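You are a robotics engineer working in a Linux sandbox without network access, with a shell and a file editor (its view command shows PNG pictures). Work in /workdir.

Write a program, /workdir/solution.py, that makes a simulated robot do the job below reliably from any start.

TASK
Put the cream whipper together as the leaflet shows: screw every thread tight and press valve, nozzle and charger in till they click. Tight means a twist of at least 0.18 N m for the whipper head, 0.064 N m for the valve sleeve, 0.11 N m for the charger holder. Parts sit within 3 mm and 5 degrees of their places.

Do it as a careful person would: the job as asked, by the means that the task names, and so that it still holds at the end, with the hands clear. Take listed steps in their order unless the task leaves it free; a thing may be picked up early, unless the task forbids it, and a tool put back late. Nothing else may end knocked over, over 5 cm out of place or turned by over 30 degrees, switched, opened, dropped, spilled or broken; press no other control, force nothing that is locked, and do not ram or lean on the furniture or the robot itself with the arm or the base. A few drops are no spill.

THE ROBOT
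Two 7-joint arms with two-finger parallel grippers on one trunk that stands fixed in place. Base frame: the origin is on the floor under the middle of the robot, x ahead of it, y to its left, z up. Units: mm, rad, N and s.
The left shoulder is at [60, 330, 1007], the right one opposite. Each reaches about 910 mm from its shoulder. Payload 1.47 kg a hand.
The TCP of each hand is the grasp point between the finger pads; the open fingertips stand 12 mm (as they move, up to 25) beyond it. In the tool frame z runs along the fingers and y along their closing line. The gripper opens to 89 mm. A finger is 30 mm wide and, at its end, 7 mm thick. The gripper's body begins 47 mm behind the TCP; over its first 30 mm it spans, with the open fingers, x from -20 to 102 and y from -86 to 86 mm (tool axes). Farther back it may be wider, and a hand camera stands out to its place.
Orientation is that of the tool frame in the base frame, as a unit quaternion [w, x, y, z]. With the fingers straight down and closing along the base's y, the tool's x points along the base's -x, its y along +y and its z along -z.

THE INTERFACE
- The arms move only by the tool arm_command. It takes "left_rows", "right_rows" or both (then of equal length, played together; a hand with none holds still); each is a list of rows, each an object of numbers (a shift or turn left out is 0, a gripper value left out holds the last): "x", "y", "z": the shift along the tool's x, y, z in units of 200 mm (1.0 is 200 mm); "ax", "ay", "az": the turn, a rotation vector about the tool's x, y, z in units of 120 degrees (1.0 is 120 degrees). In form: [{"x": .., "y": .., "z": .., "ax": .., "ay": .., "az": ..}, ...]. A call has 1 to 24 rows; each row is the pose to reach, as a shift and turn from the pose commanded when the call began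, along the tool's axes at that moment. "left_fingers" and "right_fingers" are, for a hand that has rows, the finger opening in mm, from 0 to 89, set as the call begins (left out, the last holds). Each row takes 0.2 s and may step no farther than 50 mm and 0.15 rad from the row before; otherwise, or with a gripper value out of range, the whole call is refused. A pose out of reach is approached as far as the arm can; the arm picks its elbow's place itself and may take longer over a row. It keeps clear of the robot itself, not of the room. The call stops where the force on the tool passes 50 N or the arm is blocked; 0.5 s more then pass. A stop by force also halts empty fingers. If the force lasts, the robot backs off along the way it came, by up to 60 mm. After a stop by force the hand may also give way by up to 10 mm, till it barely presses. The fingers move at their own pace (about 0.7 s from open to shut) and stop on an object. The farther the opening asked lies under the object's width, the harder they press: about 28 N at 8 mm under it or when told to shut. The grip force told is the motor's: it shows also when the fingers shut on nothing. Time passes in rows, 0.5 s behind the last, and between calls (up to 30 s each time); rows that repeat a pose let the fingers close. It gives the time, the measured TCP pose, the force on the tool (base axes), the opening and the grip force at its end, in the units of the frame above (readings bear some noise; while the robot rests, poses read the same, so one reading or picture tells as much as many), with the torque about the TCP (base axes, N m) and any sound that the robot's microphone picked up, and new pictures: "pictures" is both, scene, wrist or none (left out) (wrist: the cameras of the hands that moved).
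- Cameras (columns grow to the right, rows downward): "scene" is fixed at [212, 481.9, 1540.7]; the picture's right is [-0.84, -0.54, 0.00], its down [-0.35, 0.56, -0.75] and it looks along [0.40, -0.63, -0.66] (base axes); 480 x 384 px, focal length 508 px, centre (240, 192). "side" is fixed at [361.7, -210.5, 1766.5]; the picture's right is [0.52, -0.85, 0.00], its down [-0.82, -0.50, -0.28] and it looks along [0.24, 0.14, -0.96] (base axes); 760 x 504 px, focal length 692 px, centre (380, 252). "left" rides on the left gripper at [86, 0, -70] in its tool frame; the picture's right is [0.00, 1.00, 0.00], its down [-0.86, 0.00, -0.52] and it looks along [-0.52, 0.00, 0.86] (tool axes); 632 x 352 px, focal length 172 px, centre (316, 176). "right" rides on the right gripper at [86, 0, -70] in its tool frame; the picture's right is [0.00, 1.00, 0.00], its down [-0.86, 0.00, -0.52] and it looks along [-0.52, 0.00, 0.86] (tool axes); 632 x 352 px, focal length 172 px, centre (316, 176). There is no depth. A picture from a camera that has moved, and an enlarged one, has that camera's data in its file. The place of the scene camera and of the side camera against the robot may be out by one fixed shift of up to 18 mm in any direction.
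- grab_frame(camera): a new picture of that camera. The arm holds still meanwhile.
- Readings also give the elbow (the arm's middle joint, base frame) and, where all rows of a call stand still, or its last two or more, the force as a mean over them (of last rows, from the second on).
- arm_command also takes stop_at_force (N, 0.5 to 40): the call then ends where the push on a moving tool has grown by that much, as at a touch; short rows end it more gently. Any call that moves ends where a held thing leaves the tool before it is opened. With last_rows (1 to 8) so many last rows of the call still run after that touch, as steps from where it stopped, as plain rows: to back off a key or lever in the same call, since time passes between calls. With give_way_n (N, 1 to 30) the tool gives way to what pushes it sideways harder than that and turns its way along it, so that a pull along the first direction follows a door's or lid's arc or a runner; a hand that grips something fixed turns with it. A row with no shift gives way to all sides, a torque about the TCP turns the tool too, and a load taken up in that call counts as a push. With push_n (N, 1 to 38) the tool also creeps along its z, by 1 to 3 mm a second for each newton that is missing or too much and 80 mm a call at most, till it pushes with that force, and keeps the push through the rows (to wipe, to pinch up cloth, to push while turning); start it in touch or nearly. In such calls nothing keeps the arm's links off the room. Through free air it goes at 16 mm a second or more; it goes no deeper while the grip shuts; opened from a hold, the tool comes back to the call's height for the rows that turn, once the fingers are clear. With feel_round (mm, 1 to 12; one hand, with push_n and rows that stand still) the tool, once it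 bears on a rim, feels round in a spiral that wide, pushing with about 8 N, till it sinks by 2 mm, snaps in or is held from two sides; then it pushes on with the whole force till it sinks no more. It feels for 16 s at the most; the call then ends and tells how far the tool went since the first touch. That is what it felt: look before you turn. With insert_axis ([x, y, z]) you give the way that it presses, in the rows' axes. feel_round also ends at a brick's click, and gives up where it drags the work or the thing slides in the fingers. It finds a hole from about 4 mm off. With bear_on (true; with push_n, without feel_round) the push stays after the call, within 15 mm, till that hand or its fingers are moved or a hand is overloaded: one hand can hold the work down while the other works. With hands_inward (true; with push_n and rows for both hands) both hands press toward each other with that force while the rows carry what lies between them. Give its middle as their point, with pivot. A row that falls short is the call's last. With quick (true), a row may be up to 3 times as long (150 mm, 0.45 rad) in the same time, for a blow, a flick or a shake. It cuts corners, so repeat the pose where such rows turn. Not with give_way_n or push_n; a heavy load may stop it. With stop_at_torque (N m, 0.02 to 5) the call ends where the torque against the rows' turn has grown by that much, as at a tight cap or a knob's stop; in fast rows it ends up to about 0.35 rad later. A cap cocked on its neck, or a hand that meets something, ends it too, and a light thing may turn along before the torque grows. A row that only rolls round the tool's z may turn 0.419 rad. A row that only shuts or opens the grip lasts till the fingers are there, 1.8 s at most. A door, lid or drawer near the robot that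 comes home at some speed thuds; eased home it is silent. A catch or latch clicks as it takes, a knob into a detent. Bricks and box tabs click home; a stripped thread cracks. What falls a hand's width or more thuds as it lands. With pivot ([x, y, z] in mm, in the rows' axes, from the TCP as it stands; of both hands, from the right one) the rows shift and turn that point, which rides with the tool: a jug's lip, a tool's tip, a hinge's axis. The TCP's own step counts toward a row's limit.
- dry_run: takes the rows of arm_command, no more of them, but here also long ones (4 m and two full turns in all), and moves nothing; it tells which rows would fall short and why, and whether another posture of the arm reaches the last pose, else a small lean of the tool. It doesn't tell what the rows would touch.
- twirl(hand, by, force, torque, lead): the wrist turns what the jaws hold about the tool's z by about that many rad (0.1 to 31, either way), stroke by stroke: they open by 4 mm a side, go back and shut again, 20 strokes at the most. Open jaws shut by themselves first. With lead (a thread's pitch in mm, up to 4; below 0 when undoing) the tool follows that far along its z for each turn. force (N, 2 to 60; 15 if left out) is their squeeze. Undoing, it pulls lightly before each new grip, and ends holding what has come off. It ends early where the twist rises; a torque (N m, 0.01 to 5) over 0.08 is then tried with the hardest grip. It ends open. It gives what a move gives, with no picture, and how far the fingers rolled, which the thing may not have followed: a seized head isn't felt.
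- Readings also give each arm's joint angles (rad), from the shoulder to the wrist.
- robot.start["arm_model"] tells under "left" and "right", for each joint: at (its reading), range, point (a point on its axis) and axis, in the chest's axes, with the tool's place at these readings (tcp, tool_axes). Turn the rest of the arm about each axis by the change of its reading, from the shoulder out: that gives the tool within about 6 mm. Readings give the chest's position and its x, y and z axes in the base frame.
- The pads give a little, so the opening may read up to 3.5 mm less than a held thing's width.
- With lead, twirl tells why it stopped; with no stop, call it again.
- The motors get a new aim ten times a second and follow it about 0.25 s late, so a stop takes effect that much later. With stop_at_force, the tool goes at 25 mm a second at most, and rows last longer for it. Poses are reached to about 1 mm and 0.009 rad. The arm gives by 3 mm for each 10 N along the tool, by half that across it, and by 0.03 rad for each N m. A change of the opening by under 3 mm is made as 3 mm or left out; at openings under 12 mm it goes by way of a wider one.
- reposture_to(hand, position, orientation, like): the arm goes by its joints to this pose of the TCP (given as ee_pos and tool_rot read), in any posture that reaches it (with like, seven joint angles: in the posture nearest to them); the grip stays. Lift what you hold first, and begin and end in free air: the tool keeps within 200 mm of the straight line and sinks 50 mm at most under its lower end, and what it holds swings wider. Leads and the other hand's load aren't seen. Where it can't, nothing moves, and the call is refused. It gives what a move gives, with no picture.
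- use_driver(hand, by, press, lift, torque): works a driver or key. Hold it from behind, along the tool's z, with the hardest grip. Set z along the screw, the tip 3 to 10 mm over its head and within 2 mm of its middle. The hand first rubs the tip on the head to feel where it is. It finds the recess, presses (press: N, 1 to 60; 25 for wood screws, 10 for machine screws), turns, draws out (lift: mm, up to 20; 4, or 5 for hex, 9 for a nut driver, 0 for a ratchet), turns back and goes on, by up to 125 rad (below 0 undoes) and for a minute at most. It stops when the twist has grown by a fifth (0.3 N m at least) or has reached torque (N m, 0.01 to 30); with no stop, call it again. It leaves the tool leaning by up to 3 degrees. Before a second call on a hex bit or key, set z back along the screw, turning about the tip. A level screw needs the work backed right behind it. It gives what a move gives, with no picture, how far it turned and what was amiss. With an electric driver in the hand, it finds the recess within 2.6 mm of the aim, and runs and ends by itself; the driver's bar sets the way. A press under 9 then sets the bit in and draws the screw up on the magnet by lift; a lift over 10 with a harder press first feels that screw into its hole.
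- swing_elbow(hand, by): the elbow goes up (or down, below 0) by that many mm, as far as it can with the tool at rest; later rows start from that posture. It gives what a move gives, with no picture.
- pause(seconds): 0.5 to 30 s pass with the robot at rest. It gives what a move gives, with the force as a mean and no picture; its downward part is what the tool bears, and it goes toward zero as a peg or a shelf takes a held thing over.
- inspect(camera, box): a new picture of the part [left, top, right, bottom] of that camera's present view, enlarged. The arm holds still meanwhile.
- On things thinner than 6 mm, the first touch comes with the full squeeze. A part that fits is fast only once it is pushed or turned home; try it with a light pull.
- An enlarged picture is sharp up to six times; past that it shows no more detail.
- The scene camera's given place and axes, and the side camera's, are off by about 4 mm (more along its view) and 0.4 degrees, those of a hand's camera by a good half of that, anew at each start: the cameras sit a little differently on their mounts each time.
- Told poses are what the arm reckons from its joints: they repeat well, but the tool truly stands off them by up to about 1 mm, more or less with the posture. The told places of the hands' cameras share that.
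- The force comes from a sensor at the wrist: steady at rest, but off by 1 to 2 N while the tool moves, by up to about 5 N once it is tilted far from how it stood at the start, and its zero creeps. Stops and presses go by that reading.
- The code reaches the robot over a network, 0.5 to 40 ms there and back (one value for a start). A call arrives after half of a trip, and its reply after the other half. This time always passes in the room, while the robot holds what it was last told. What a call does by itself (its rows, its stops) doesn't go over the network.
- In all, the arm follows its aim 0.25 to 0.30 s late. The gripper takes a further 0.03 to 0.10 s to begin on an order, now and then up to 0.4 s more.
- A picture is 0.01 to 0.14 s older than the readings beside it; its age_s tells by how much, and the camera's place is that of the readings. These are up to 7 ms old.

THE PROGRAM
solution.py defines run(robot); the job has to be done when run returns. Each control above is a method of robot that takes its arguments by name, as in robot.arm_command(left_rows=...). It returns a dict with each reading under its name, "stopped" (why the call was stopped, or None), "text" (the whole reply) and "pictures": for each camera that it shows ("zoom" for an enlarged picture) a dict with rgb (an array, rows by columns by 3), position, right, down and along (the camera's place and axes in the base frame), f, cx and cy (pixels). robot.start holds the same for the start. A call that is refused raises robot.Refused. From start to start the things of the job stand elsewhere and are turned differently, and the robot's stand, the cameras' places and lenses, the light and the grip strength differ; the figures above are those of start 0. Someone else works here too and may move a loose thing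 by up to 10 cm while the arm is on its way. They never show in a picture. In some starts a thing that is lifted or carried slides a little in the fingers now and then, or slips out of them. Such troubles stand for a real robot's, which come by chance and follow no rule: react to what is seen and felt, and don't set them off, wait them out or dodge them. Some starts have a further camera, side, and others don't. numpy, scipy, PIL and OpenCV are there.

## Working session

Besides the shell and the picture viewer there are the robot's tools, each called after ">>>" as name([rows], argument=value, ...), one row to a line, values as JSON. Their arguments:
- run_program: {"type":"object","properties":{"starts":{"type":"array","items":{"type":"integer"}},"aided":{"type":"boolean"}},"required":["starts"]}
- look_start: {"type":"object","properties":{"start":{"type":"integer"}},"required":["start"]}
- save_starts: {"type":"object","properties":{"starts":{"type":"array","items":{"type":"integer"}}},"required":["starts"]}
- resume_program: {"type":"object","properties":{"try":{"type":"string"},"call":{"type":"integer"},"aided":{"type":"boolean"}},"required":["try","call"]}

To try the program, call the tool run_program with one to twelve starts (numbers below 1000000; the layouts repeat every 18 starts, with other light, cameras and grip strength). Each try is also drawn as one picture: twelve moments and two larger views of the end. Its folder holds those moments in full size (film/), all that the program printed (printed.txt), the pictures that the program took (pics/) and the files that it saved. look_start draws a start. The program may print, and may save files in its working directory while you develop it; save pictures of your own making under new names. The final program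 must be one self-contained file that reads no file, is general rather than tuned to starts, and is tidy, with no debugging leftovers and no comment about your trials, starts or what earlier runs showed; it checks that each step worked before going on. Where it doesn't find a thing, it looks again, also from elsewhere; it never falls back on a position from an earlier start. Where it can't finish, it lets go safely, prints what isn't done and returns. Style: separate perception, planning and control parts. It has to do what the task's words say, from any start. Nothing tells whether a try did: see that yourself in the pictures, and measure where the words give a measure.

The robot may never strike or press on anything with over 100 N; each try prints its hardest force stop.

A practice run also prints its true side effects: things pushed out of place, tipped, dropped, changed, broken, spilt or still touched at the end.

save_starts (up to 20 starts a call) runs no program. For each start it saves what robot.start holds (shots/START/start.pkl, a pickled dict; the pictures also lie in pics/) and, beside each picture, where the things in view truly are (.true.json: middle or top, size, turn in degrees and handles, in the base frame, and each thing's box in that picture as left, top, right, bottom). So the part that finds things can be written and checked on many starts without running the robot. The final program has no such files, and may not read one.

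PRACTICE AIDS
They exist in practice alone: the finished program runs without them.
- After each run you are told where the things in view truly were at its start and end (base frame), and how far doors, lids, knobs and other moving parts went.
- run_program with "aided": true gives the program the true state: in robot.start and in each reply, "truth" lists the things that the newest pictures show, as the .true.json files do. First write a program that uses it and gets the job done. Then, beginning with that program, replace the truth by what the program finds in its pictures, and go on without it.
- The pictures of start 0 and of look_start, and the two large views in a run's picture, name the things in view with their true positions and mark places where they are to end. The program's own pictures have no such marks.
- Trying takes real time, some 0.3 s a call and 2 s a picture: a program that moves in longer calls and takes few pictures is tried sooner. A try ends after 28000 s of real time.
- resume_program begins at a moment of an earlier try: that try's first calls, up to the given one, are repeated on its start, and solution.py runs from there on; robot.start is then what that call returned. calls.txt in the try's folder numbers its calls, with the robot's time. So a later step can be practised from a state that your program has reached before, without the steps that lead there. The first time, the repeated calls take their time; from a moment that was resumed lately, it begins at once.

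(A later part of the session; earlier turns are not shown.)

View /workdir/view/a.png

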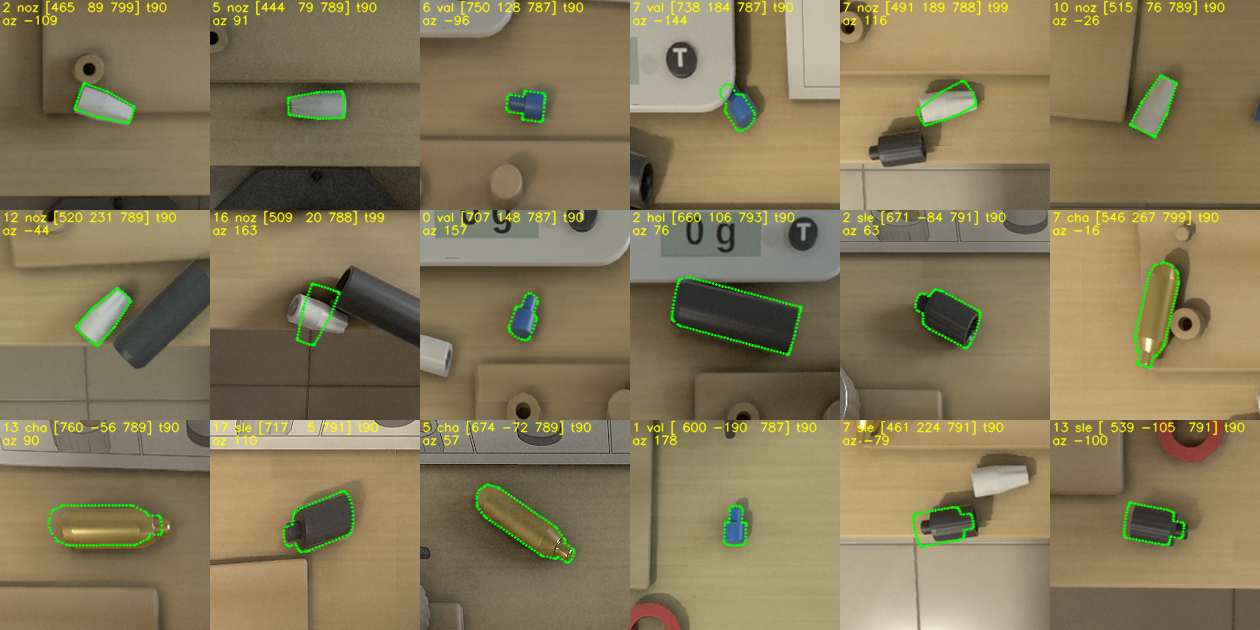

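```bash
cd /workdir; ls; wc -l *.py
```

```text
__pycache__
base0.py
c0.py
c1.py
c2.py
c3.py
c4.py
c5.py
c6.py
c7.py
cal.pkl
collect1.py
dev.py
g.py
k0.py
k1.py
k2.py
k3.py
mounts.pkl
p0.py
p1.py
pics
ref.pkl
runs
shots
solution.py
src
start0
t0.py
t1.py
view
xp.py
   48 base0.py
   22 c0.py
   17 c1.py
   29 c2.py
   30 c3.py
   14 c4.py
    7 c5.py
   16 c6.py
   26 c7.py
   42 collect1.py
   71 dev.py
    6 g.py
   13 k0.py
   20 k1.py
   42 k2.py
   40 k3.py
   37 p0.py
    6 p1.py
   22 solution.py
    7 t0.py
   15 t1.py
   61 xp.py
  591 total
```

```bash
cd /workdir; cat a_geometry.py b_shapes.py
```

```text
cat: a_geometry.py: No such file or directory
cat: b_shapes.py: No such file or directory
```

```bash
cd /workdir; cat c_fit.py d_find.py
```

```text
cat: c_fit.py: No such file or directory
cat: d_find.py: No such file or directory
```

```bash
cd /workdir/src; wc -l *; cat a_geometry.py b_shapes.py
```

```text
      0 __pycache__
     92 a_geometry.py
    162 b_shapes.py
    193 c_fit.py
    167 d_find.py
    143 e_kinematics.py
    256 f_plan.py
     89 g_arm.py
   1102 total
import functools
import itertools
from collections import namedtuple

import numpy as np
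import cv2
from scipy import ndimage
from scipy.sparse.csgraph import dijkstra
from scipy.spatial.transform import Rotation

UP = np.array([0.0, 0.0, 1.0])


def unit(v):
    v = np.asarray(v, float)
    return v / np.maximum(np.linalg.norm(v, axis=-1, keepdims=True), 1e-12)


def turn(vector):
    """Rotation matrix of a rotation vector."""
    return cv2.Rodrigues(np.asarray(vector, float))[0]


def turn_vector(matrix):
    return Rotation.from_matrix(matrix).as_rotvec()


def rot_y(angle):
    return turn([0.0, angle, 0.0])


def rot_z(angle):
    return turn([0.0, 0.0, angle])


def heading(angle):
    return np.array([np.cos(angle), np.sin(angle), 0.0])


def azimuth(v):
    return float(np.arctan2(v[1], v[0]))


def wrap(angle):
    return (angle + np.pi) % (2 * np.pi) - np.pi


def angle_between(a, b):
    return float(np.arccos(np.clip(unit(a) @ unit(b), -1.0, 1.0)))


def align(a, b):
    """The smallest rotation that takes direction a to direction b."""
    axis = np.cross(unit(a), unit(b))
    if np.linalg.norm(axis) < 1e-9:
        axis = np.cross(a, np.eye(3)[np.argmin(np.abs(a))])
    return turn(unit(axis) * angle_between(a, b))


class Pose:
    """A rigid frame: origin p and axes R (columns)."""

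    def __init__(self, p, R=None):
        self.p = np.array(p, float)
        self.R = np.eye(3) if R is None else np.array(R, float)

    def __mul__(self, other):
        return Pose(self.p + self.R @ other.p, self.R @ other.R)

    def __call__(self, points):
        return np.asarray(points, float) @ self.R.T + self.p

    def local(self, points):
        return (np.asarray(points, float) - self.p) @ self.R

    def inverse(self):
        return Pose(-self.R.T @ self.p, self.R.T)

    def shifted(self, shift):
        return Pose(self.p + shift, self.R)

    def turned(self, R, about):
        return Pose(about + R @ (self.p - about), R @ self.R)

    @property
    def z(self):
        return self.R[:, 2]


def tool_axes(bearing, lean=0.0, roll=0.0):
    """Fingers down with the camera toward the bearing, then raised toward it by lean."""
    return rot_z(bearing) @ rot_y(-lean) @ np.diag([1.0, -1.0, -1.0]) @ rot_z(roll)
from a_geometry import *
# ---8<---
# ============================================================================ shapes

Outline = namedtuple('Outline', 'points tangents outward crease colour')


class Lathe:
    """A body of revolution given by (height, radius) rings; creases are further rings that show."""

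    def __init__(self, colour, rings, origin=(0, 0, 0), axis=UP, creases=()):
        self.colour, self.creases = colour, creases
        self.heights, self.radii = np.array(rings, float).T
        self.frame = Pose(origin, align(UP, np.asarray(axis, float)))

    def distance(self, points):
        q = self.frame.local(points)
        radial = np.hypot(q[..., 0], q[..., 1]) - np.interp(q[..., 2], self.heights, self.radii)
        axial = np.maximum(self.heights[0] - q[..., 2], q[..., 2] - self.heights[-1])
        outside = np.hypot(np.maximum(radial, 0), np.maximum(axial, 0))
        return outside + np.minimum(np.maximum(radial, axial), 0)

    def surface(self, spacing):
        heights = np.union1d(self.heights, np.arange(self.heights[0], self.heights[-1], spacing))
        rings = list(zip(heights, np.interp(heights, self.heights, self.radii)))
        rings += [(self.heights[end], radius) for end in (0, -1) for radius in np.arange(0, self.radii[end], spacing)]
        return self.frame(np.vstack([radius * circle(radius, spacing) + height * UP for height, radius in rings]))

    def curves(self, eye, spacing):
        """Rows of point, tangent, outward direction and crease flag for all that may show as an edge."""
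        eye, rows = self.frame.local(eye), []
        rings = [(h, r, 0) for h, r in zip(self.heights, self.radii)] + [(h, r, 1) for h, r in self.creases]
        for height, radius, is_crease in rings:
            out = circle(radius, spacing)
            rows.append(np.c_[radius * out + height * UP, np.cross(UP, out), out, np.full(len(out), is_crease)])
        for h0, h1, r0, r1 in zip(self.heights, self.heights[1:], self.radii, self.radii[1:]):
            cosine = (r0 + (r1 - r0) / (h1 - h0) * (eye[2] - h0)) / max(np.hypot(eye[0], eye[1]), 1e-6)
            if h1 - h0 >= 0.9 * spacing and abs(cosine) < 1:
                for sign in (1, -1):
                    out = heading(azimuth(eye) + sign * np.arccos(cosine))
                    rows.append(segment(r0 * out + h0 * UP, r1 * out + h1 * UP, out, spacing, False))
        rows, R = np.vstack(rows), self.frame.R
        return np.c_[self.frame(rows[:, :3]), rows[:, 3:6] @ R.T, rows[:, 6:9] @ R.T, rows[:, 9]]


class Block:
    """A box along its frame's axes."""

    def __init__(self, colour, corner, opposite):
        self.colour = colour
        self.centre, self.half = np.add(corner, opposite) / 2, np.abs(np.subtract(corner, opposite)) / 2

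    def distance(self, points):
        q = np.abs(points - self.centre) - self.half
        return np.linalg.norm(np.maximum(q, 0), axis=-1) + np.minimum(q.max(axis=-1), 0)

    def surface(self, spacing):
        steps = [np.linspace(-1, 1, int(2 * half / spacing) + 2) for half in self.half]
        grid = np.stack(np.meshgrid(*steps), -1).reshape(-1, 3)
        return self.centre + self.half * grid[np.abs(grid).max(axis=1) == 1]

    def curves(self, eye, spacing):
        rows = []
        for axis in range(3):
            for signs in ((1, 1), (1, -1), (-1, 1), (-1, -1)):
                out, along = np.insert(signs, axis, 0), self.half * np.eye(3)[axis]
                middle = self.centre + self.half * out
                rows.append(segment(middle - along, middle + along, unit(out), spacing, False))
        return np.vstack(rows)


def circle(radius, spacing):
    angle = np.linspace(0, 2 * np.pi, max(8, int(2 * np.pi * radius / spacing)), endpoint=False)
    return np.c_[np.cos(angle), np.sin(angle), 0 * angle]


def segment(start, end, outward, spacing, is_crease):
    count = max(1, int(np.linalg.norm(end - start) / spacing))
    points = start + (np.arange(count)[:, None] + 0.5) / count * (end - start)
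    return np.c_[points, np.tile(np.r_[unit(end - start), outward, is_crease], (count, 1))]


def rod(colour, start, end, radius):
    span = np.subtract(end, start)
    return Lathe(colour, [(0, radius), (np.linalg.norm(span), radius)], start, unit(span))


class Shape:
    """A rigid thing made of solids. Distances are negative inside."""

    RAY = np.geomspace(0.4, 120.0, 26)[:, None]

    def __init__(self, name, *solids):
        self.name, self.solids = name, solids
        corners = self.surface(40.0)
        self.hub = (corners.min(axis=0) + corners.max(axis=0)) / 2
        self.span = np.linalg.norm(corners - self.hub, axis=1).max() + 5.0

    def distance(self, points):
        return np.min([solid.distance(points) for solid in self.solids], axis=0)

    def surface(self, spacing):
        return np.vstack([solid.surface(spacing) for solid in self.solids])

    def hides(self, points, eye):
        """Which points have the thing between them and the eye, all in the thing's frame."""
        return self.distance(points[:, None] + self.RAY * unit(eye - points)[:, None]).min(axis=1) < -0.06

    def outline(self, pose, eye, spacing):
        """The edges seen from an eye; their outward directions are square to the line of sight."""
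        eye, found = pose.local(eye), []
        for solid in self.solids:
            rows = solid.curves(eye, spacing)
            points, crease, sight = rows[:, :3], rows[:, 9] > 0, unit(eye - rows[:, :3])
            grazing = solid.distance(points[:, None] - self.RAY * sight[:, None]).min(axis=1) > -0.06
            normal = unit(np.cross(rows[:, 3:6], sight))
            probe = solid.distance(points + 0.3 * normal) - solid.distance(points - 0.3 * normal)
            side = np.where(crease | (np.abs(probe) < 0.02), np.sum(normal * rows[:, 6:9], axis=1), probe)
            rows[:, 6:9] = normal * np.where(side < 0, -1.0, 1.0)[:, None]
            rows = rows[crease | grazing]
            rows = rows[~self.hides(rows[:, :3], eye)]
            found.append(np.c_[rows, np.full(len(rows), COLOURS.index(solid.colour))])
        rows = np.vstack(found)
        return Outline(pose(rows[:, :3]), rows[:, 3:6] @ pose.R.T, rows[:, 6:9] @ pose.R.T,
                       rows[:, 9] > 0, rows[:, 10].astype(int))


class Part(Shape):
    """A part of the whipper: on the whipper its z axis points up, and its origin is at its lower end."""

    def __init__(self, name, *solids):
        super().__init__(name, *solids)
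        self.colour = solids[0].colour
        self.length, self.radius = float(solids[0].heights[-1]), float(solids[0].radii.max())
        self.middle = 0.5 * self.length * UP
        self.skin = self.surface(3.0)


COLOURS = ('red', 'blue', 'gold', 'black', 'white', 'steel', 'wood')
VALVE_BOSS = np.array([-16.0, 0.0, 40.0])
CHARGER_BOSS = np.array([15.0, 0.0, 40.0])

BOTTLE = Part('bottle', Lathe('steel', [(0, 31), (100, 30.7), (118, 21), (135, 21)],
                              creases=[(10, 31), (100, 30.7), (135, 21)]),
              Lathe('black', [(135, 17), (135.1, 17)]))
SEAL = Part('seal', Lathe('red', [(0, 16.3), (7, 16.5), (7.01, 21), (10, 21)], creases=[(10, 12.5)]))
HEAD = Part('head', Lathe('steel', [(0, 28), (28, 27.7)], creases=[(28, 27.7)]),
            Lathe('gold', [(-12, 7), (-0.8, 7), (0, 6.3)], VALVE_BOSS),
            Lathe('gold', [(-12, 9), (-0.8, 9), (0, 8.3)], CHARGER_BOSS),
            rod('black', (0, 12, 31), (0, 33, 33), 3.2), rod('black', (0, 35, 30), (0, 45, 10), 3.2))
VALVE = Part('valve', Lathe('blue', [(0, 3), (1.3, 4), (10, 4), (10.01, 6.8), (21, 6.8), (22, 6)]))
SLEEVE = Part('sleeve', Lathe('black', [(0, 11), (25, 11), (28, 10.3), (28.01, 5), (35, 5), (36, 4.2)]))
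NOZZLE = Part('nozzle', Lathe('white', [(0, 9), (16, 9), (36, 5.8)]))
CHARGER = Part('charger', Lathe('gold', [(0, 3.6), (0.7, 4.25), (8, 4.25), (8.01, 6), (16, 9), (56, 9),
                                         (62, 7), (65, 2.5)]))
HOLDER = Part('holder', Lathe('black', [(0, 13.3), (70, 13.3), (75, 11)]))
SLENDER = (VALVE, SLEEVE, NOZZLE, CHARGER, HOLDER)
BOARD = Shape('board', Block('wood', (-85, -105, 0), (85, 105, 10)),
              Lathe('wood', [(10, 10), (19.5, 10)], (55, 75, 0), creases=[(19.5, 4.6)]),
              Lathe('wood', [(10, 10), (19.5, 10)], (-55, 75, 0), creases=[(19.5, 4.6)]),
              Lathe('wood', [(10, 4.5), (16, 4.5)], (0, 75, 0)),
              Lathe('wood', [(10, 9.5), (28, 9.5)], (55, 15, 0), creases=[(28, 9.5)]))wc: __pycache__: Is a directory
```

```bash
cd /workdir/src; cat c_fit.py d_find.py
```

```text
from b_shapes import *
# ---8<---
# ============================================================================ perception: pictures and model fitting

CAMERA_MOUNT = Pose([85.5, 0.0, -69.45], rot_y(-np.radians(31.12)) @ rot_z(np.pi / 2))
FRAME_SIZE = np.array([632.0, 352.0])
FOCAL_LENGTH = 172.0
TABLE = 780.0


def finger_tip(opening):
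    """How far the fingertips stand beyond the TCP; their links swing them forward as they shut."""
    return 25.0 - 52.3 + np.sqrt(52.3 ** 2 - (opening / 2 - 10.0) ** 2)


def ramp(value, low, high):
    return np.clip((value - low) / (high - low), 0.0, 1.0)


def sample(image, pixels):
    grid = np.asarray(pixels, np.float32).reshape(len(pixels), -1, 2)
    values = cv2.remap(image, grid, None, cv2.INTER_LINEAR, borderMode=cv2.BORDER_REPLICATE)
    return values.reshape(np.shape(pixels)[:-1] + image.shape[2:])


def tones(rgb):
    """Log red/green, log green/blue and log brightness: shadows change only the last."""
    log = np.log(cv2.GaussianBlur(rgb.astype(np.float32), (0, 0), 0.9) + 6.0)
    return np.stack([log[..., 0] - log[..., 1], log[..., 1] - log[..., 2], log.mean(axis=-1)], -1)


def likeness(tone):
    """How well tones, taken against the table's wood, match each of COLOURS (last axis)."""
    warm, yellow, bright = np.moveaxis(tone, -1, 0)
    red, blue = ramp(warm, 0.2, 0.6), ramp(-warm - yellow, 0.75, 1.25)
    gold = ramp(yellow, 0.07, 0.3) * (1 - red)
    grey = ramp(-warm - yellow, 0.12, 0.42) * (1 - blue)
    wood = (1 - red) * (1 - blue) * (1 - gold) * (1 - grey)
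    return np.stack([red, blue, gold, grey * ramp(-bright, -0.1, 0.5), grey * ramp(bright, -0.3, 0.3),
                     grey * ramp(bright, -1.0, -0.5), wood], -1)


class View:
    """A picture from a hand camera, with the tool's pose and the opening at that moment."""

    def __init__(self, picture, tcp, opening, mount, wood):
        axes = np.stack([picture[key] for key in ('right', 'down', 'along')], 1)
        self.tool = Pose(tcp, Rotation.from_matrix(axes).as_matrix() @ CAMERA_MOUNT.R.T)
        self.opening = opening
        self.camera = self.tool * mount
        self.f = float(picture['f'])
        self.centre = np.array([picture['cx'], picture['cy']], float) - 0.5
        self.rgb = np.asarray(picture['rgb'])
        self.tone = tones(self.rgb)
        self.wood = self._table_tone() if wood is None else wood
        self.tone[..., :2] -= self.wood
        self.tone[..., 2] -= self._lighting()

    def _table_tone(self):
        ahead = level_grid((620.0, -80.0), (80.0, 240.0), 4.0, TABLE)
        return np.median(sample(self.tone, self.project(ahead))[..., :2], axis=(0, 1))

    def _lighting(self):
        """The brightness that wood has around each pixel."""
        small = self.tone[::8, ::8]
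        weight = (np.hypot(small[..., 0], small[..., 1]) < 0.13).astype(np.float32)
        usual = np.median(small[..., 2][weight > 0]) if weight.mean() > 0.05 else np.median(small[..., 2])
        total, share = (cv2.GaussianBlur(image, (0, 0), 9) for image in (weight * small[..., 2], weight))
        return cv2.resize((total + 0.03 * usual) / (share + 0.03), self.tone.shape[1::-1])

    def project(self, points):
        q = self.camera.local(points)
        return self.centre + self.f * q[..., :2] / np.maximum(q[..., 2:], 1.0)

    def tone_at(self, points):
        return sample(self.tone, self.project(points))

    def sees(self, points):
        """Which points lie in the picture and not behind the camera's own gripper."""
        pixels, size = self.project(points), np.array(self.tone.shape[1::-1])
        seen = np.all((pixels > 3) & (pixels < size - 4), axis=-1)
        eye, half, tip = self.tool.local(self.camera.p), self.opening / 2, finger_tip(self.opening)
        sight = self.tool.local(points) - eye
        boxes = [((-15, half + 0.5, tip - 42), (15, half + 7, tip + 0.5)),
                 ((-9, half + 1, tip - 45), (9, half + 13, tip - 8)),
                 ((-17, half - 4, tip - 80), (17, half + 45, tip - 39)), ((-40, -1, -160), (22, 56, -45))]
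        for corner, opposite in boxes:
            for side in ([1, 1, 1], [1, -1, 1]):
                a, b = ((np.multiply(end, side) - eye) / (sight + 1e-9) for end in (corner, opposite))
                enter, leave = np.minimum(a, b).max(axis=-1), np.maximum(a, b).min(axis=-1)
                seen &= (enter >= leave) | (enter <= 0) | (enter >= 1)
        return seen


def level_grid(centre, half_size, spacing, height):
    """Points of a level rectangle; rows run along x, columns along y."""
    xs, ys = (c + np.arange(-half, half + 1e-6, spacing) for c, half in zip(centre, half_size))
    return np.stack(np.broadcast_arrays(xs[:, None], ys[None], height), -1)


def stitch(whole, tiles):
    """Join enlarged tiles into one picture, evening out their exposures against the whole frame."""
    corners = np.array([[-tile['cx'], -tile['cy']] for tile in tiles])
    origin = corners.min(0)
    height, width = tiles[0]['rgb'].shape[:2]
    places = np.round(corners - origin).astype(int)
    rgb = np.zeros((places[:, 1].max() + height, places[:, 0].max() + width, 3), np.float32)
    filled = np.zeros(rgb.shape[:2], bool)
    for tile, (u, v) in zip(tiles, places):
        k = whole['f'] / tile['f']
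        left, top = whole['cx'] - k * tile['cx'], whole['cy'] - k * tile['cy']
        same = cv2.getRectSubPix(whole['rgb'], (int(k * width), int(k * height)),
                                 (left + k * width / 2 - 0.5, top + k * height / 2 - 0.5))
        rgb[v:v + height, u:u + width] = tile['rgb'] * same.mean() / max(tile['rgb'].mean(), 1.0)
        filled[v:v + height, u:u + width] = True
    rgb[~filled] = cv2.dilate(rgb, np.ones((5, 5)))[~filled]
    return dict(tiles[0], rgb=np.clip(rgb, 0, 255).astype(np.uint8), cx=-origin[0], cy=-origin[1])


def visible(outline, view, blockers=()):
    """The piece of an outline that a view shows; blockers are (shape, pose) pairs that may hide it."""
    keep = view.sees(outline.points)
    for shape, pose in blockers:
        keep &= ~shape.hides(pose.local(outline.points), pose.local(view.camera.p))
    return Outline(*(column[keep] for column in outline))


def edge_strengths(view, outline, offsets):
    """For each outline point, how much like its edge the picture looks at each outward offset (mm)."""
    pixel = np.linalg.norm(outline.points - view.camera.p, axis=1)[:, None, None] / view.f
    width = np.maximum(1.7 * pixel, 0.3) * outline.outward[:, None]
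    places = outline.points[:, None] + offsets[:, None] * outline.outward[:, None]
    inner, outer = (np.mean([view.tone_at(places + side * width + shift * outline.tangents[:, None])
                             for shift in (-0.7, 0.0, 0.7)], axis=0) for side in (-1, 1))
    step = np.linalg.norm((inner - outer) / (0.25, 0.3, 0.7), axis=-1)
    own = np.take_along_axis(likeness(inner) - likeness(outer), outline.colour[:, None, None], -1)[..., 0]
    own = np.where(outline.crease[:, None], np.abs(own), own)
    return step * (0.6 + np.clip(own, -0.4, 0.6))


def settle(outlines, views, centre, reach, slack, drift):
    """The small motion (shift, turn about centre) that best lays outlines on the pictures' edges.

    slack holds the motion's expected spread, a 6 x 6 matrix of its columns; drift is the motion made so far.
    """
    offsets = np.linspace(-reach, reach, 41)
    strength = np.vstack([edge_strengths(view, outline, offsets) for view, outline in zip(views, outlines)])
    before, middle, after = strength[:, :-2], strength[:, 1:-1], strength[:, 2:]
    peaks = np.where((middle >= before) & (middle > after), np.tanh(middle / 0.8), 0.0)
    places = offsets[1:-1] + 0.025 * reach * (after - before) / np.maximum(2 * middle - before - after, 1e-6)
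    lever = np.vstack([np.c_[o.outward, np.cross(o.points - centre, o.outward)] for o in outlines])
    stiffness, motion, rows = np.linalg.inv(slack @ slack.T), np.zeros(6), np.arange(len(lever))
    for spread in reach * np.array([1.0, 0.7, 0.5, 0.35, 0.25, 0.2]):
        appeal = peaks / (1 + ((places - (lever @ motion)[:, None]) / spread) ** 2)
        best = appeal.argmax(axis=1)
        weight = appeal[rows, best] ** 2 / (spread + 0.3) ** 2
        motion = np.linalg.solve(lever.T * weight @ lever + stiffness,
                                 lever.T * weight @ places[rows, best] - stiffness @ drift)
    return motion


def spread(shift, tilt, axes=np.eye(3)):
    """Slack for a fit: spreads of shift (mm) and turn (rad) along the given axes."""
    return np.kron(np.eye(2), axes) * np.r_[np.broadcast_to(shift, 3), np.broadcast_to(tilt, 3)]


def fit(shape, pose, views, reaches, slack, blockers=(), spacing=1.5):
    """Refine a pose so that the shape's edges lie on the pictures' edges."""
    drift, middle = np.zeros(6), getattr(shape, 'middle', np.zeros(3))
    for reach in reaches:
        pairs = [(visible(shape.outline(pose, view.camera.p, spacing), view, blockers), view) for view in views]
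        pairs = [(outline, view) for outline, view in pairs if len(outline.points) > 3]
        if not pairs:
            break
        motion = settle(*zip(*pairs), pose(middle), reach, slack, drift)
        pose, drift = pose.turned(turn(motion[3:]), pose(middle)).shifted(motion[:3]), drift + motion
    return pose


def support(shape, pose, views, blockers=(), spacing=1.5):
    """From 0 to 1: how well the pictures bear out the shape's edges and colours at a pose."""
    marks, count = [], 0
    for view in views:
        whole = shape.outline(pose, view.camera.p, spacing)
        outline = visible(whole, view, blockers)
        if len(outline.points) > 3:
            count += len(whole.points)
            edge = np.tanh(edge_strengths(view, outline, np.linspace(-0.6, 0.6, 5)).max(axis=1) / 0.8)
            inner, outer = (likeness(view.tone_at(outline.points + side * outline.outward)) for side in (-2.2, 2.2))
            own = np.where(outline.crease, 1.0, (inner - outer)[np.arange(len(edge)), outline.colour])
            marks.append(np.sqrt(edge) * (0.25 + 0.75 * ramp(own, 0.0, 0.6)) * ramp(edge, 0.05, 0.25))
    marks = np.concatenate(marks) if marks else np.zeros(1)
    return float(marks.sum() / max(len(marks), 0.5 * count, 1.0))
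from c_fit import *
# ---8<---
# ============================================================================ perception: finding things

Sighting = namedtuple('Sighting', 'pose support')


def finger_outline(view, side):
    """The tip, the inner edge and the outer edge of one open finger."""
    edges = [((15, 3, -1.6), (15, 6, -1.6), (0, 0, 1), 0.5), ((11, 0.4, -1), (-11, 0.4, -1), (0, -1, 0), 2.0),
             ((15, 7.5, -2), (15, 7.5, -18), (0, 1, 0), 2.0)]
    root, mirror = np.array([0, view.opening / 2, finger_tip(view.opening)]), np.array([1, side, 1])
    rows = np.vstack([segment((root + a) * mirror, (root + b) * mirror, out * mirror, spacing, False)
                      for a, b, out, spacing in edges])
    points, tangents = view.tool(rows[:, :3]), rows[:, 3:6] @ view.tool.R.T
    normal = unit(np.cross(tangents, points - view.camera.p))
    normal *= np.sign(np.sum(normal @ view.tool.R * rows[:, 6:9], axis=1))[:, None]
    return Outline(points, tangents, normal, rows[:, 9] > 0, np.full(len(rows), COLOURS.index('black')))


def calibrate_mount(views):
    """The camera's true place on the hand, from a picture of each finger, and how well the fingers show."""
    mount = CAMERA_MOUNT
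    outlines = [finger_outline(view, side) for view, side in zip(views, (1, -1))]
    for reach in (7.0, 4.0, 2.0, 1.0):
        motion = settle(outlines, views, views[0].camera.p, reach, spread(10.0, 1e-5), np.zeros(6))
        mount = mount.shifted(-motion[:3] @ views[0].tool.R)
        for view in views:
            view.camera = view.tool * mount
    marks = [edge_strengths(view, outline, np.linspace(-0.2, 0.2, 3)).max(axis=1) > 0.3
             for view, outline in zip(views, outlines)]
    return mount, float(np.mean(marks))


def level_map(views, grid, measure):
    """A measure of the tones at grid points, averaged over the views that see them."""
    seen = [view.sees(grid) for view in views]
    total = sum(measure(view.tone_at(grid)) * mask for view, mask in zip(views, seen))
    return (total / np.maximum(sum(seen), 1)).astype(np.float32)


def saturation(tone):
    return tone[..., 0] + tone[..., 1]


def find_table(views):
    """Where the table's top begins (x) and where it ends on the left (y)."""
    def border(profiles):
        step = ndimage.convolve1d(profiles, [1.0] * 4 + [0.0] + [-1.0] * 4, axis=0, mode='nearest')
        return int(np.percentile(step, 35, axis=1).argmax())
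    grid = level_grid((460.0, -120.0), (150.0, 240.0), 1.5, TABLE)
    front = grid[border(level_map(views, grid, saturation)), 0, 0]
    grid = level_grid((front + 130.0, 280.0), (120.0, 200.0), 1.5, TABLE)[:, ::-1]
    return front, grid[0, border(level_map(views, grid, saturation).T), 1]


def find_back(views, front, left, known):
    """Points, from right to left, where the things that stand at the back of the table begin."""
    grid = level_grid((front + 300.0, left - 450.0), (130.0, 444.0), 3.0, TABLE + 3.0)
    points, steps = grid.reshape(-1, 3), []
    for view in views:
        hidden = np.any([shape.hides(pose.local(points), pose.local(view.camera.p)) for shape, pose in known], axis=0)
        unseen = ndimage.binary_dilation(hidden.reshape(grid.shape[:2]) | ~view.sees(grid), np.ones((9, 3)))
        step = ndimage.convolve1d(saturation(view.tone_at(grid)), [-0.25] * 4 + [0] + [0.25] * 4, axis=0)
        steps.append(np.where(unseen, -1.0, step))
    step = np.max(steps, axis=0)
    begins = (step > np.maximum(0.6 * step.max(axis=0), 0.16)) & (step >= ndimage.maximum_filter1d(step, 7, axis=0))
    begins[-1] = True
    rows = ndimage.minimum_filter1d(ndimage.median_filter(begins.argmax(axis=0), 45), 9)
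    return grid[rows, np.arange(grid.shape[1])]


def find_board(views, centre, half_size):
    """The parts board, by its four straight sides."""
    best, spacing = [], 2.0
    half = BOARD.solids[0].half[:2]
    for yaw in np.radians(np.arange(-12.0, 13.0, 2.0)):
        frame = Pose(np.r_[centre[:2], 0.0], rot_z(yaw))
        grid = frame(level_grid((0.0, 0.0), half_size + half, spacing, TABLE + 10.0))
        bright, score = level_map(views, grid, lambda tone: tone[..., 2]), 1.0
        for axis in (0, 1):
            edge = ndimage.maximum_filter1d(np.minimum(np.abs(np.gradient(bright, axis=axis)), 0.06), 2, axis)
            side = ndimage.uniform_filter1d(edge, int(2 * half[1 - axis] / spacing), 1 - axis)
            for sign in (1, -1):
                score = score * np.roll(side, sign * int(round(half[axis] / spacing)), axis)
        rim = (half / spacing).astype(int)
        inner = score[rim[0]:-rim[0], rim[1]:-rim[1]]
        place = grid[tuple(np.unravel_index(inner.argmax(), inner.shape) + rim)]
        best.append((inner.max(), Pose(place - 10.0 * UP, frame.R)))
    pose = max(best, key=lambda entry: entry[0])[1]
    pose = fit(BOARD, pose, views, (5.0, 3.0, 2.0), spread((8, 8, 0.05), (1e-4, 1e-4, 0.1)), spacing=3.0)
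    return Sighting(pose, support(BOARD, pose, views, spacing=3.0))


def peaks(score, count, radius):
    """The highest separate peaks of a map."""
    top = (score == ndimage.maximum_filter(score, 2 * radius + 1)) & (score > 0.1)
    return np.argwhere(top)[np.argsort(-score[top])[:count]]


def match(image, inside):
    """How well a colour map is filled inside a mask and empty just around it."""
    around = ndimage.binary_dilation(inside, iterations=4) & ~ndimage.binary_dilation(inside)
    return cv2.filter2D(image, -1, (inside / inside.sum() - 0.8 * around / around.sum()).astype(np.float32),
                        borderType=cv2.BORDER_CONSTANT)


def guesses(part, views, centre, half_size, allowed, count):
    """Rough poses of a part from its colour, seen as if from straight above."""
    spacing, found = 1.5, []
    marker = part.solids[-1] if part is BOTTLE else part.solids[0]
    colour = COLOURS.index(marker.colour)
    patch = level_grid((0.0, 0.0), 2 * [spacing * np.ceil(max(part.length / 2, part.radius) / spacing + 6)], spacing, 0.0)
    rests = {marker.heights[-1]: [(np.eye(3), marker.distance(patch + (marker.heights[-1] - 0.01) * UP) < 0)]}
    if part in SLENDER:
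        sideways = [align(UP, heading(yaw)) for yaw in np.linspace(0, 2 * np.pi, 24, endpoint=False)]
        rests[part.radius] = [(R, marker.distance(patch @ R + part.middle) < 0) for R in sideways]
    for height, poses in rests.items():
        floor = TABLE + (0.0 if part is BOTTLE else 4.0)
        grid = level_grid(centre[:2], half_size, spacing, floor + height)
        image = level_map(views, grid, lambda tone: likeness(tone)[..., colour])
        scores = np.array([match(image, inside) for _, inside in poses])
        for row, column in peaks(scores.max(axis=0) * allowed(grid), count, 8):
            R, place = poses[scores[:, row, column].argmax()][0], grid[row, column]
            middle = place if len(poses) > 1 else place + (part.length / 2 - height) * UP
            found.append((scores[:, row, column].max(), Pose(middle - R @ part.middle, R)))
    return [pose for score, pose in found if score > 0.55 * max(score for score, _ in found)]


def on_end(part, pose):
    return part in SLENDER and abs(pose.z[2]) > 0.7


def variants(part, pose):
    """Poses that look much like a pose, to be told apart by fitting each."""
    if part is BOTTLE:
        turns = [np.eye(3)]
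    elif part is HEAD:
        turns = [rot_z(yaw) for yaw in np.linspace(0, 2 * np.pi, 12, endpoint=False)]
    elif part is SEAL:
        turns = [np.eye(3)] + [turn(0.45 * heading(yaw)) for yaw in np.linspace(0, 2 * np.pi, 4, endpoint=False)]
    else:
        turns = [np.eye(3), turn(np.pi * (heading(0.0) if on_end(part, pose) else UP))]
    return [pose.turned(R, pose(part.middle)) for R in turns]


def refine(part, starts, views, blockers, reach=7.0):
    """The best fit of a part from several starting poses, and the other fits."""
    slack = spread((10, 10, 0.05), 1e-4) if part is BOTTLE else spread(8.0, 0.3)
    rough = [fit(part, pose, views, (reach, 4.0), slack, blockers, 3.0) for pose in starts]
    rough.sort(key=lambda pose: -support(part, pose, views, blockers, 3.0))
    fine = [fit(part, pose, views, (4.0, 2.0, 1.5), slack, blockers) for pose in rough[:4]]
    rated = [Sighting(pose, support(part, pose, views, blockers)) for pose in fine]
    return sorted(rated, key=lambda sighting: -sighting.support)


def locate(part, views, centre, half_size, on_table, others):
    """Sightings of a part within a level rectangle, the best first; others are the things already known."""
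    def vacant(points):
        gaps = [shape.distance(pose.local(points)) for shape, pose in others if shape.colour == part.colour]
        return on_table(points) & (np.min(gaps, axis=0) > 2.0 if gaps else True)
    blockers = [(shape, pose) for shape, pose in others if shape.radius > 25.0]
    found = []
    for guess in guesses(part, views, centre, half_size, vacant, 3):
        found += refine(part, variants(part, guess), views, blockers)
    found = [sighting for sighting in found if vacant(sighting.pose(part.middle))]
    return sorted(found, key=lambda sighting: -sighting.support * (0.8 if on_end(part, sighting.pose) else 1.0))
```

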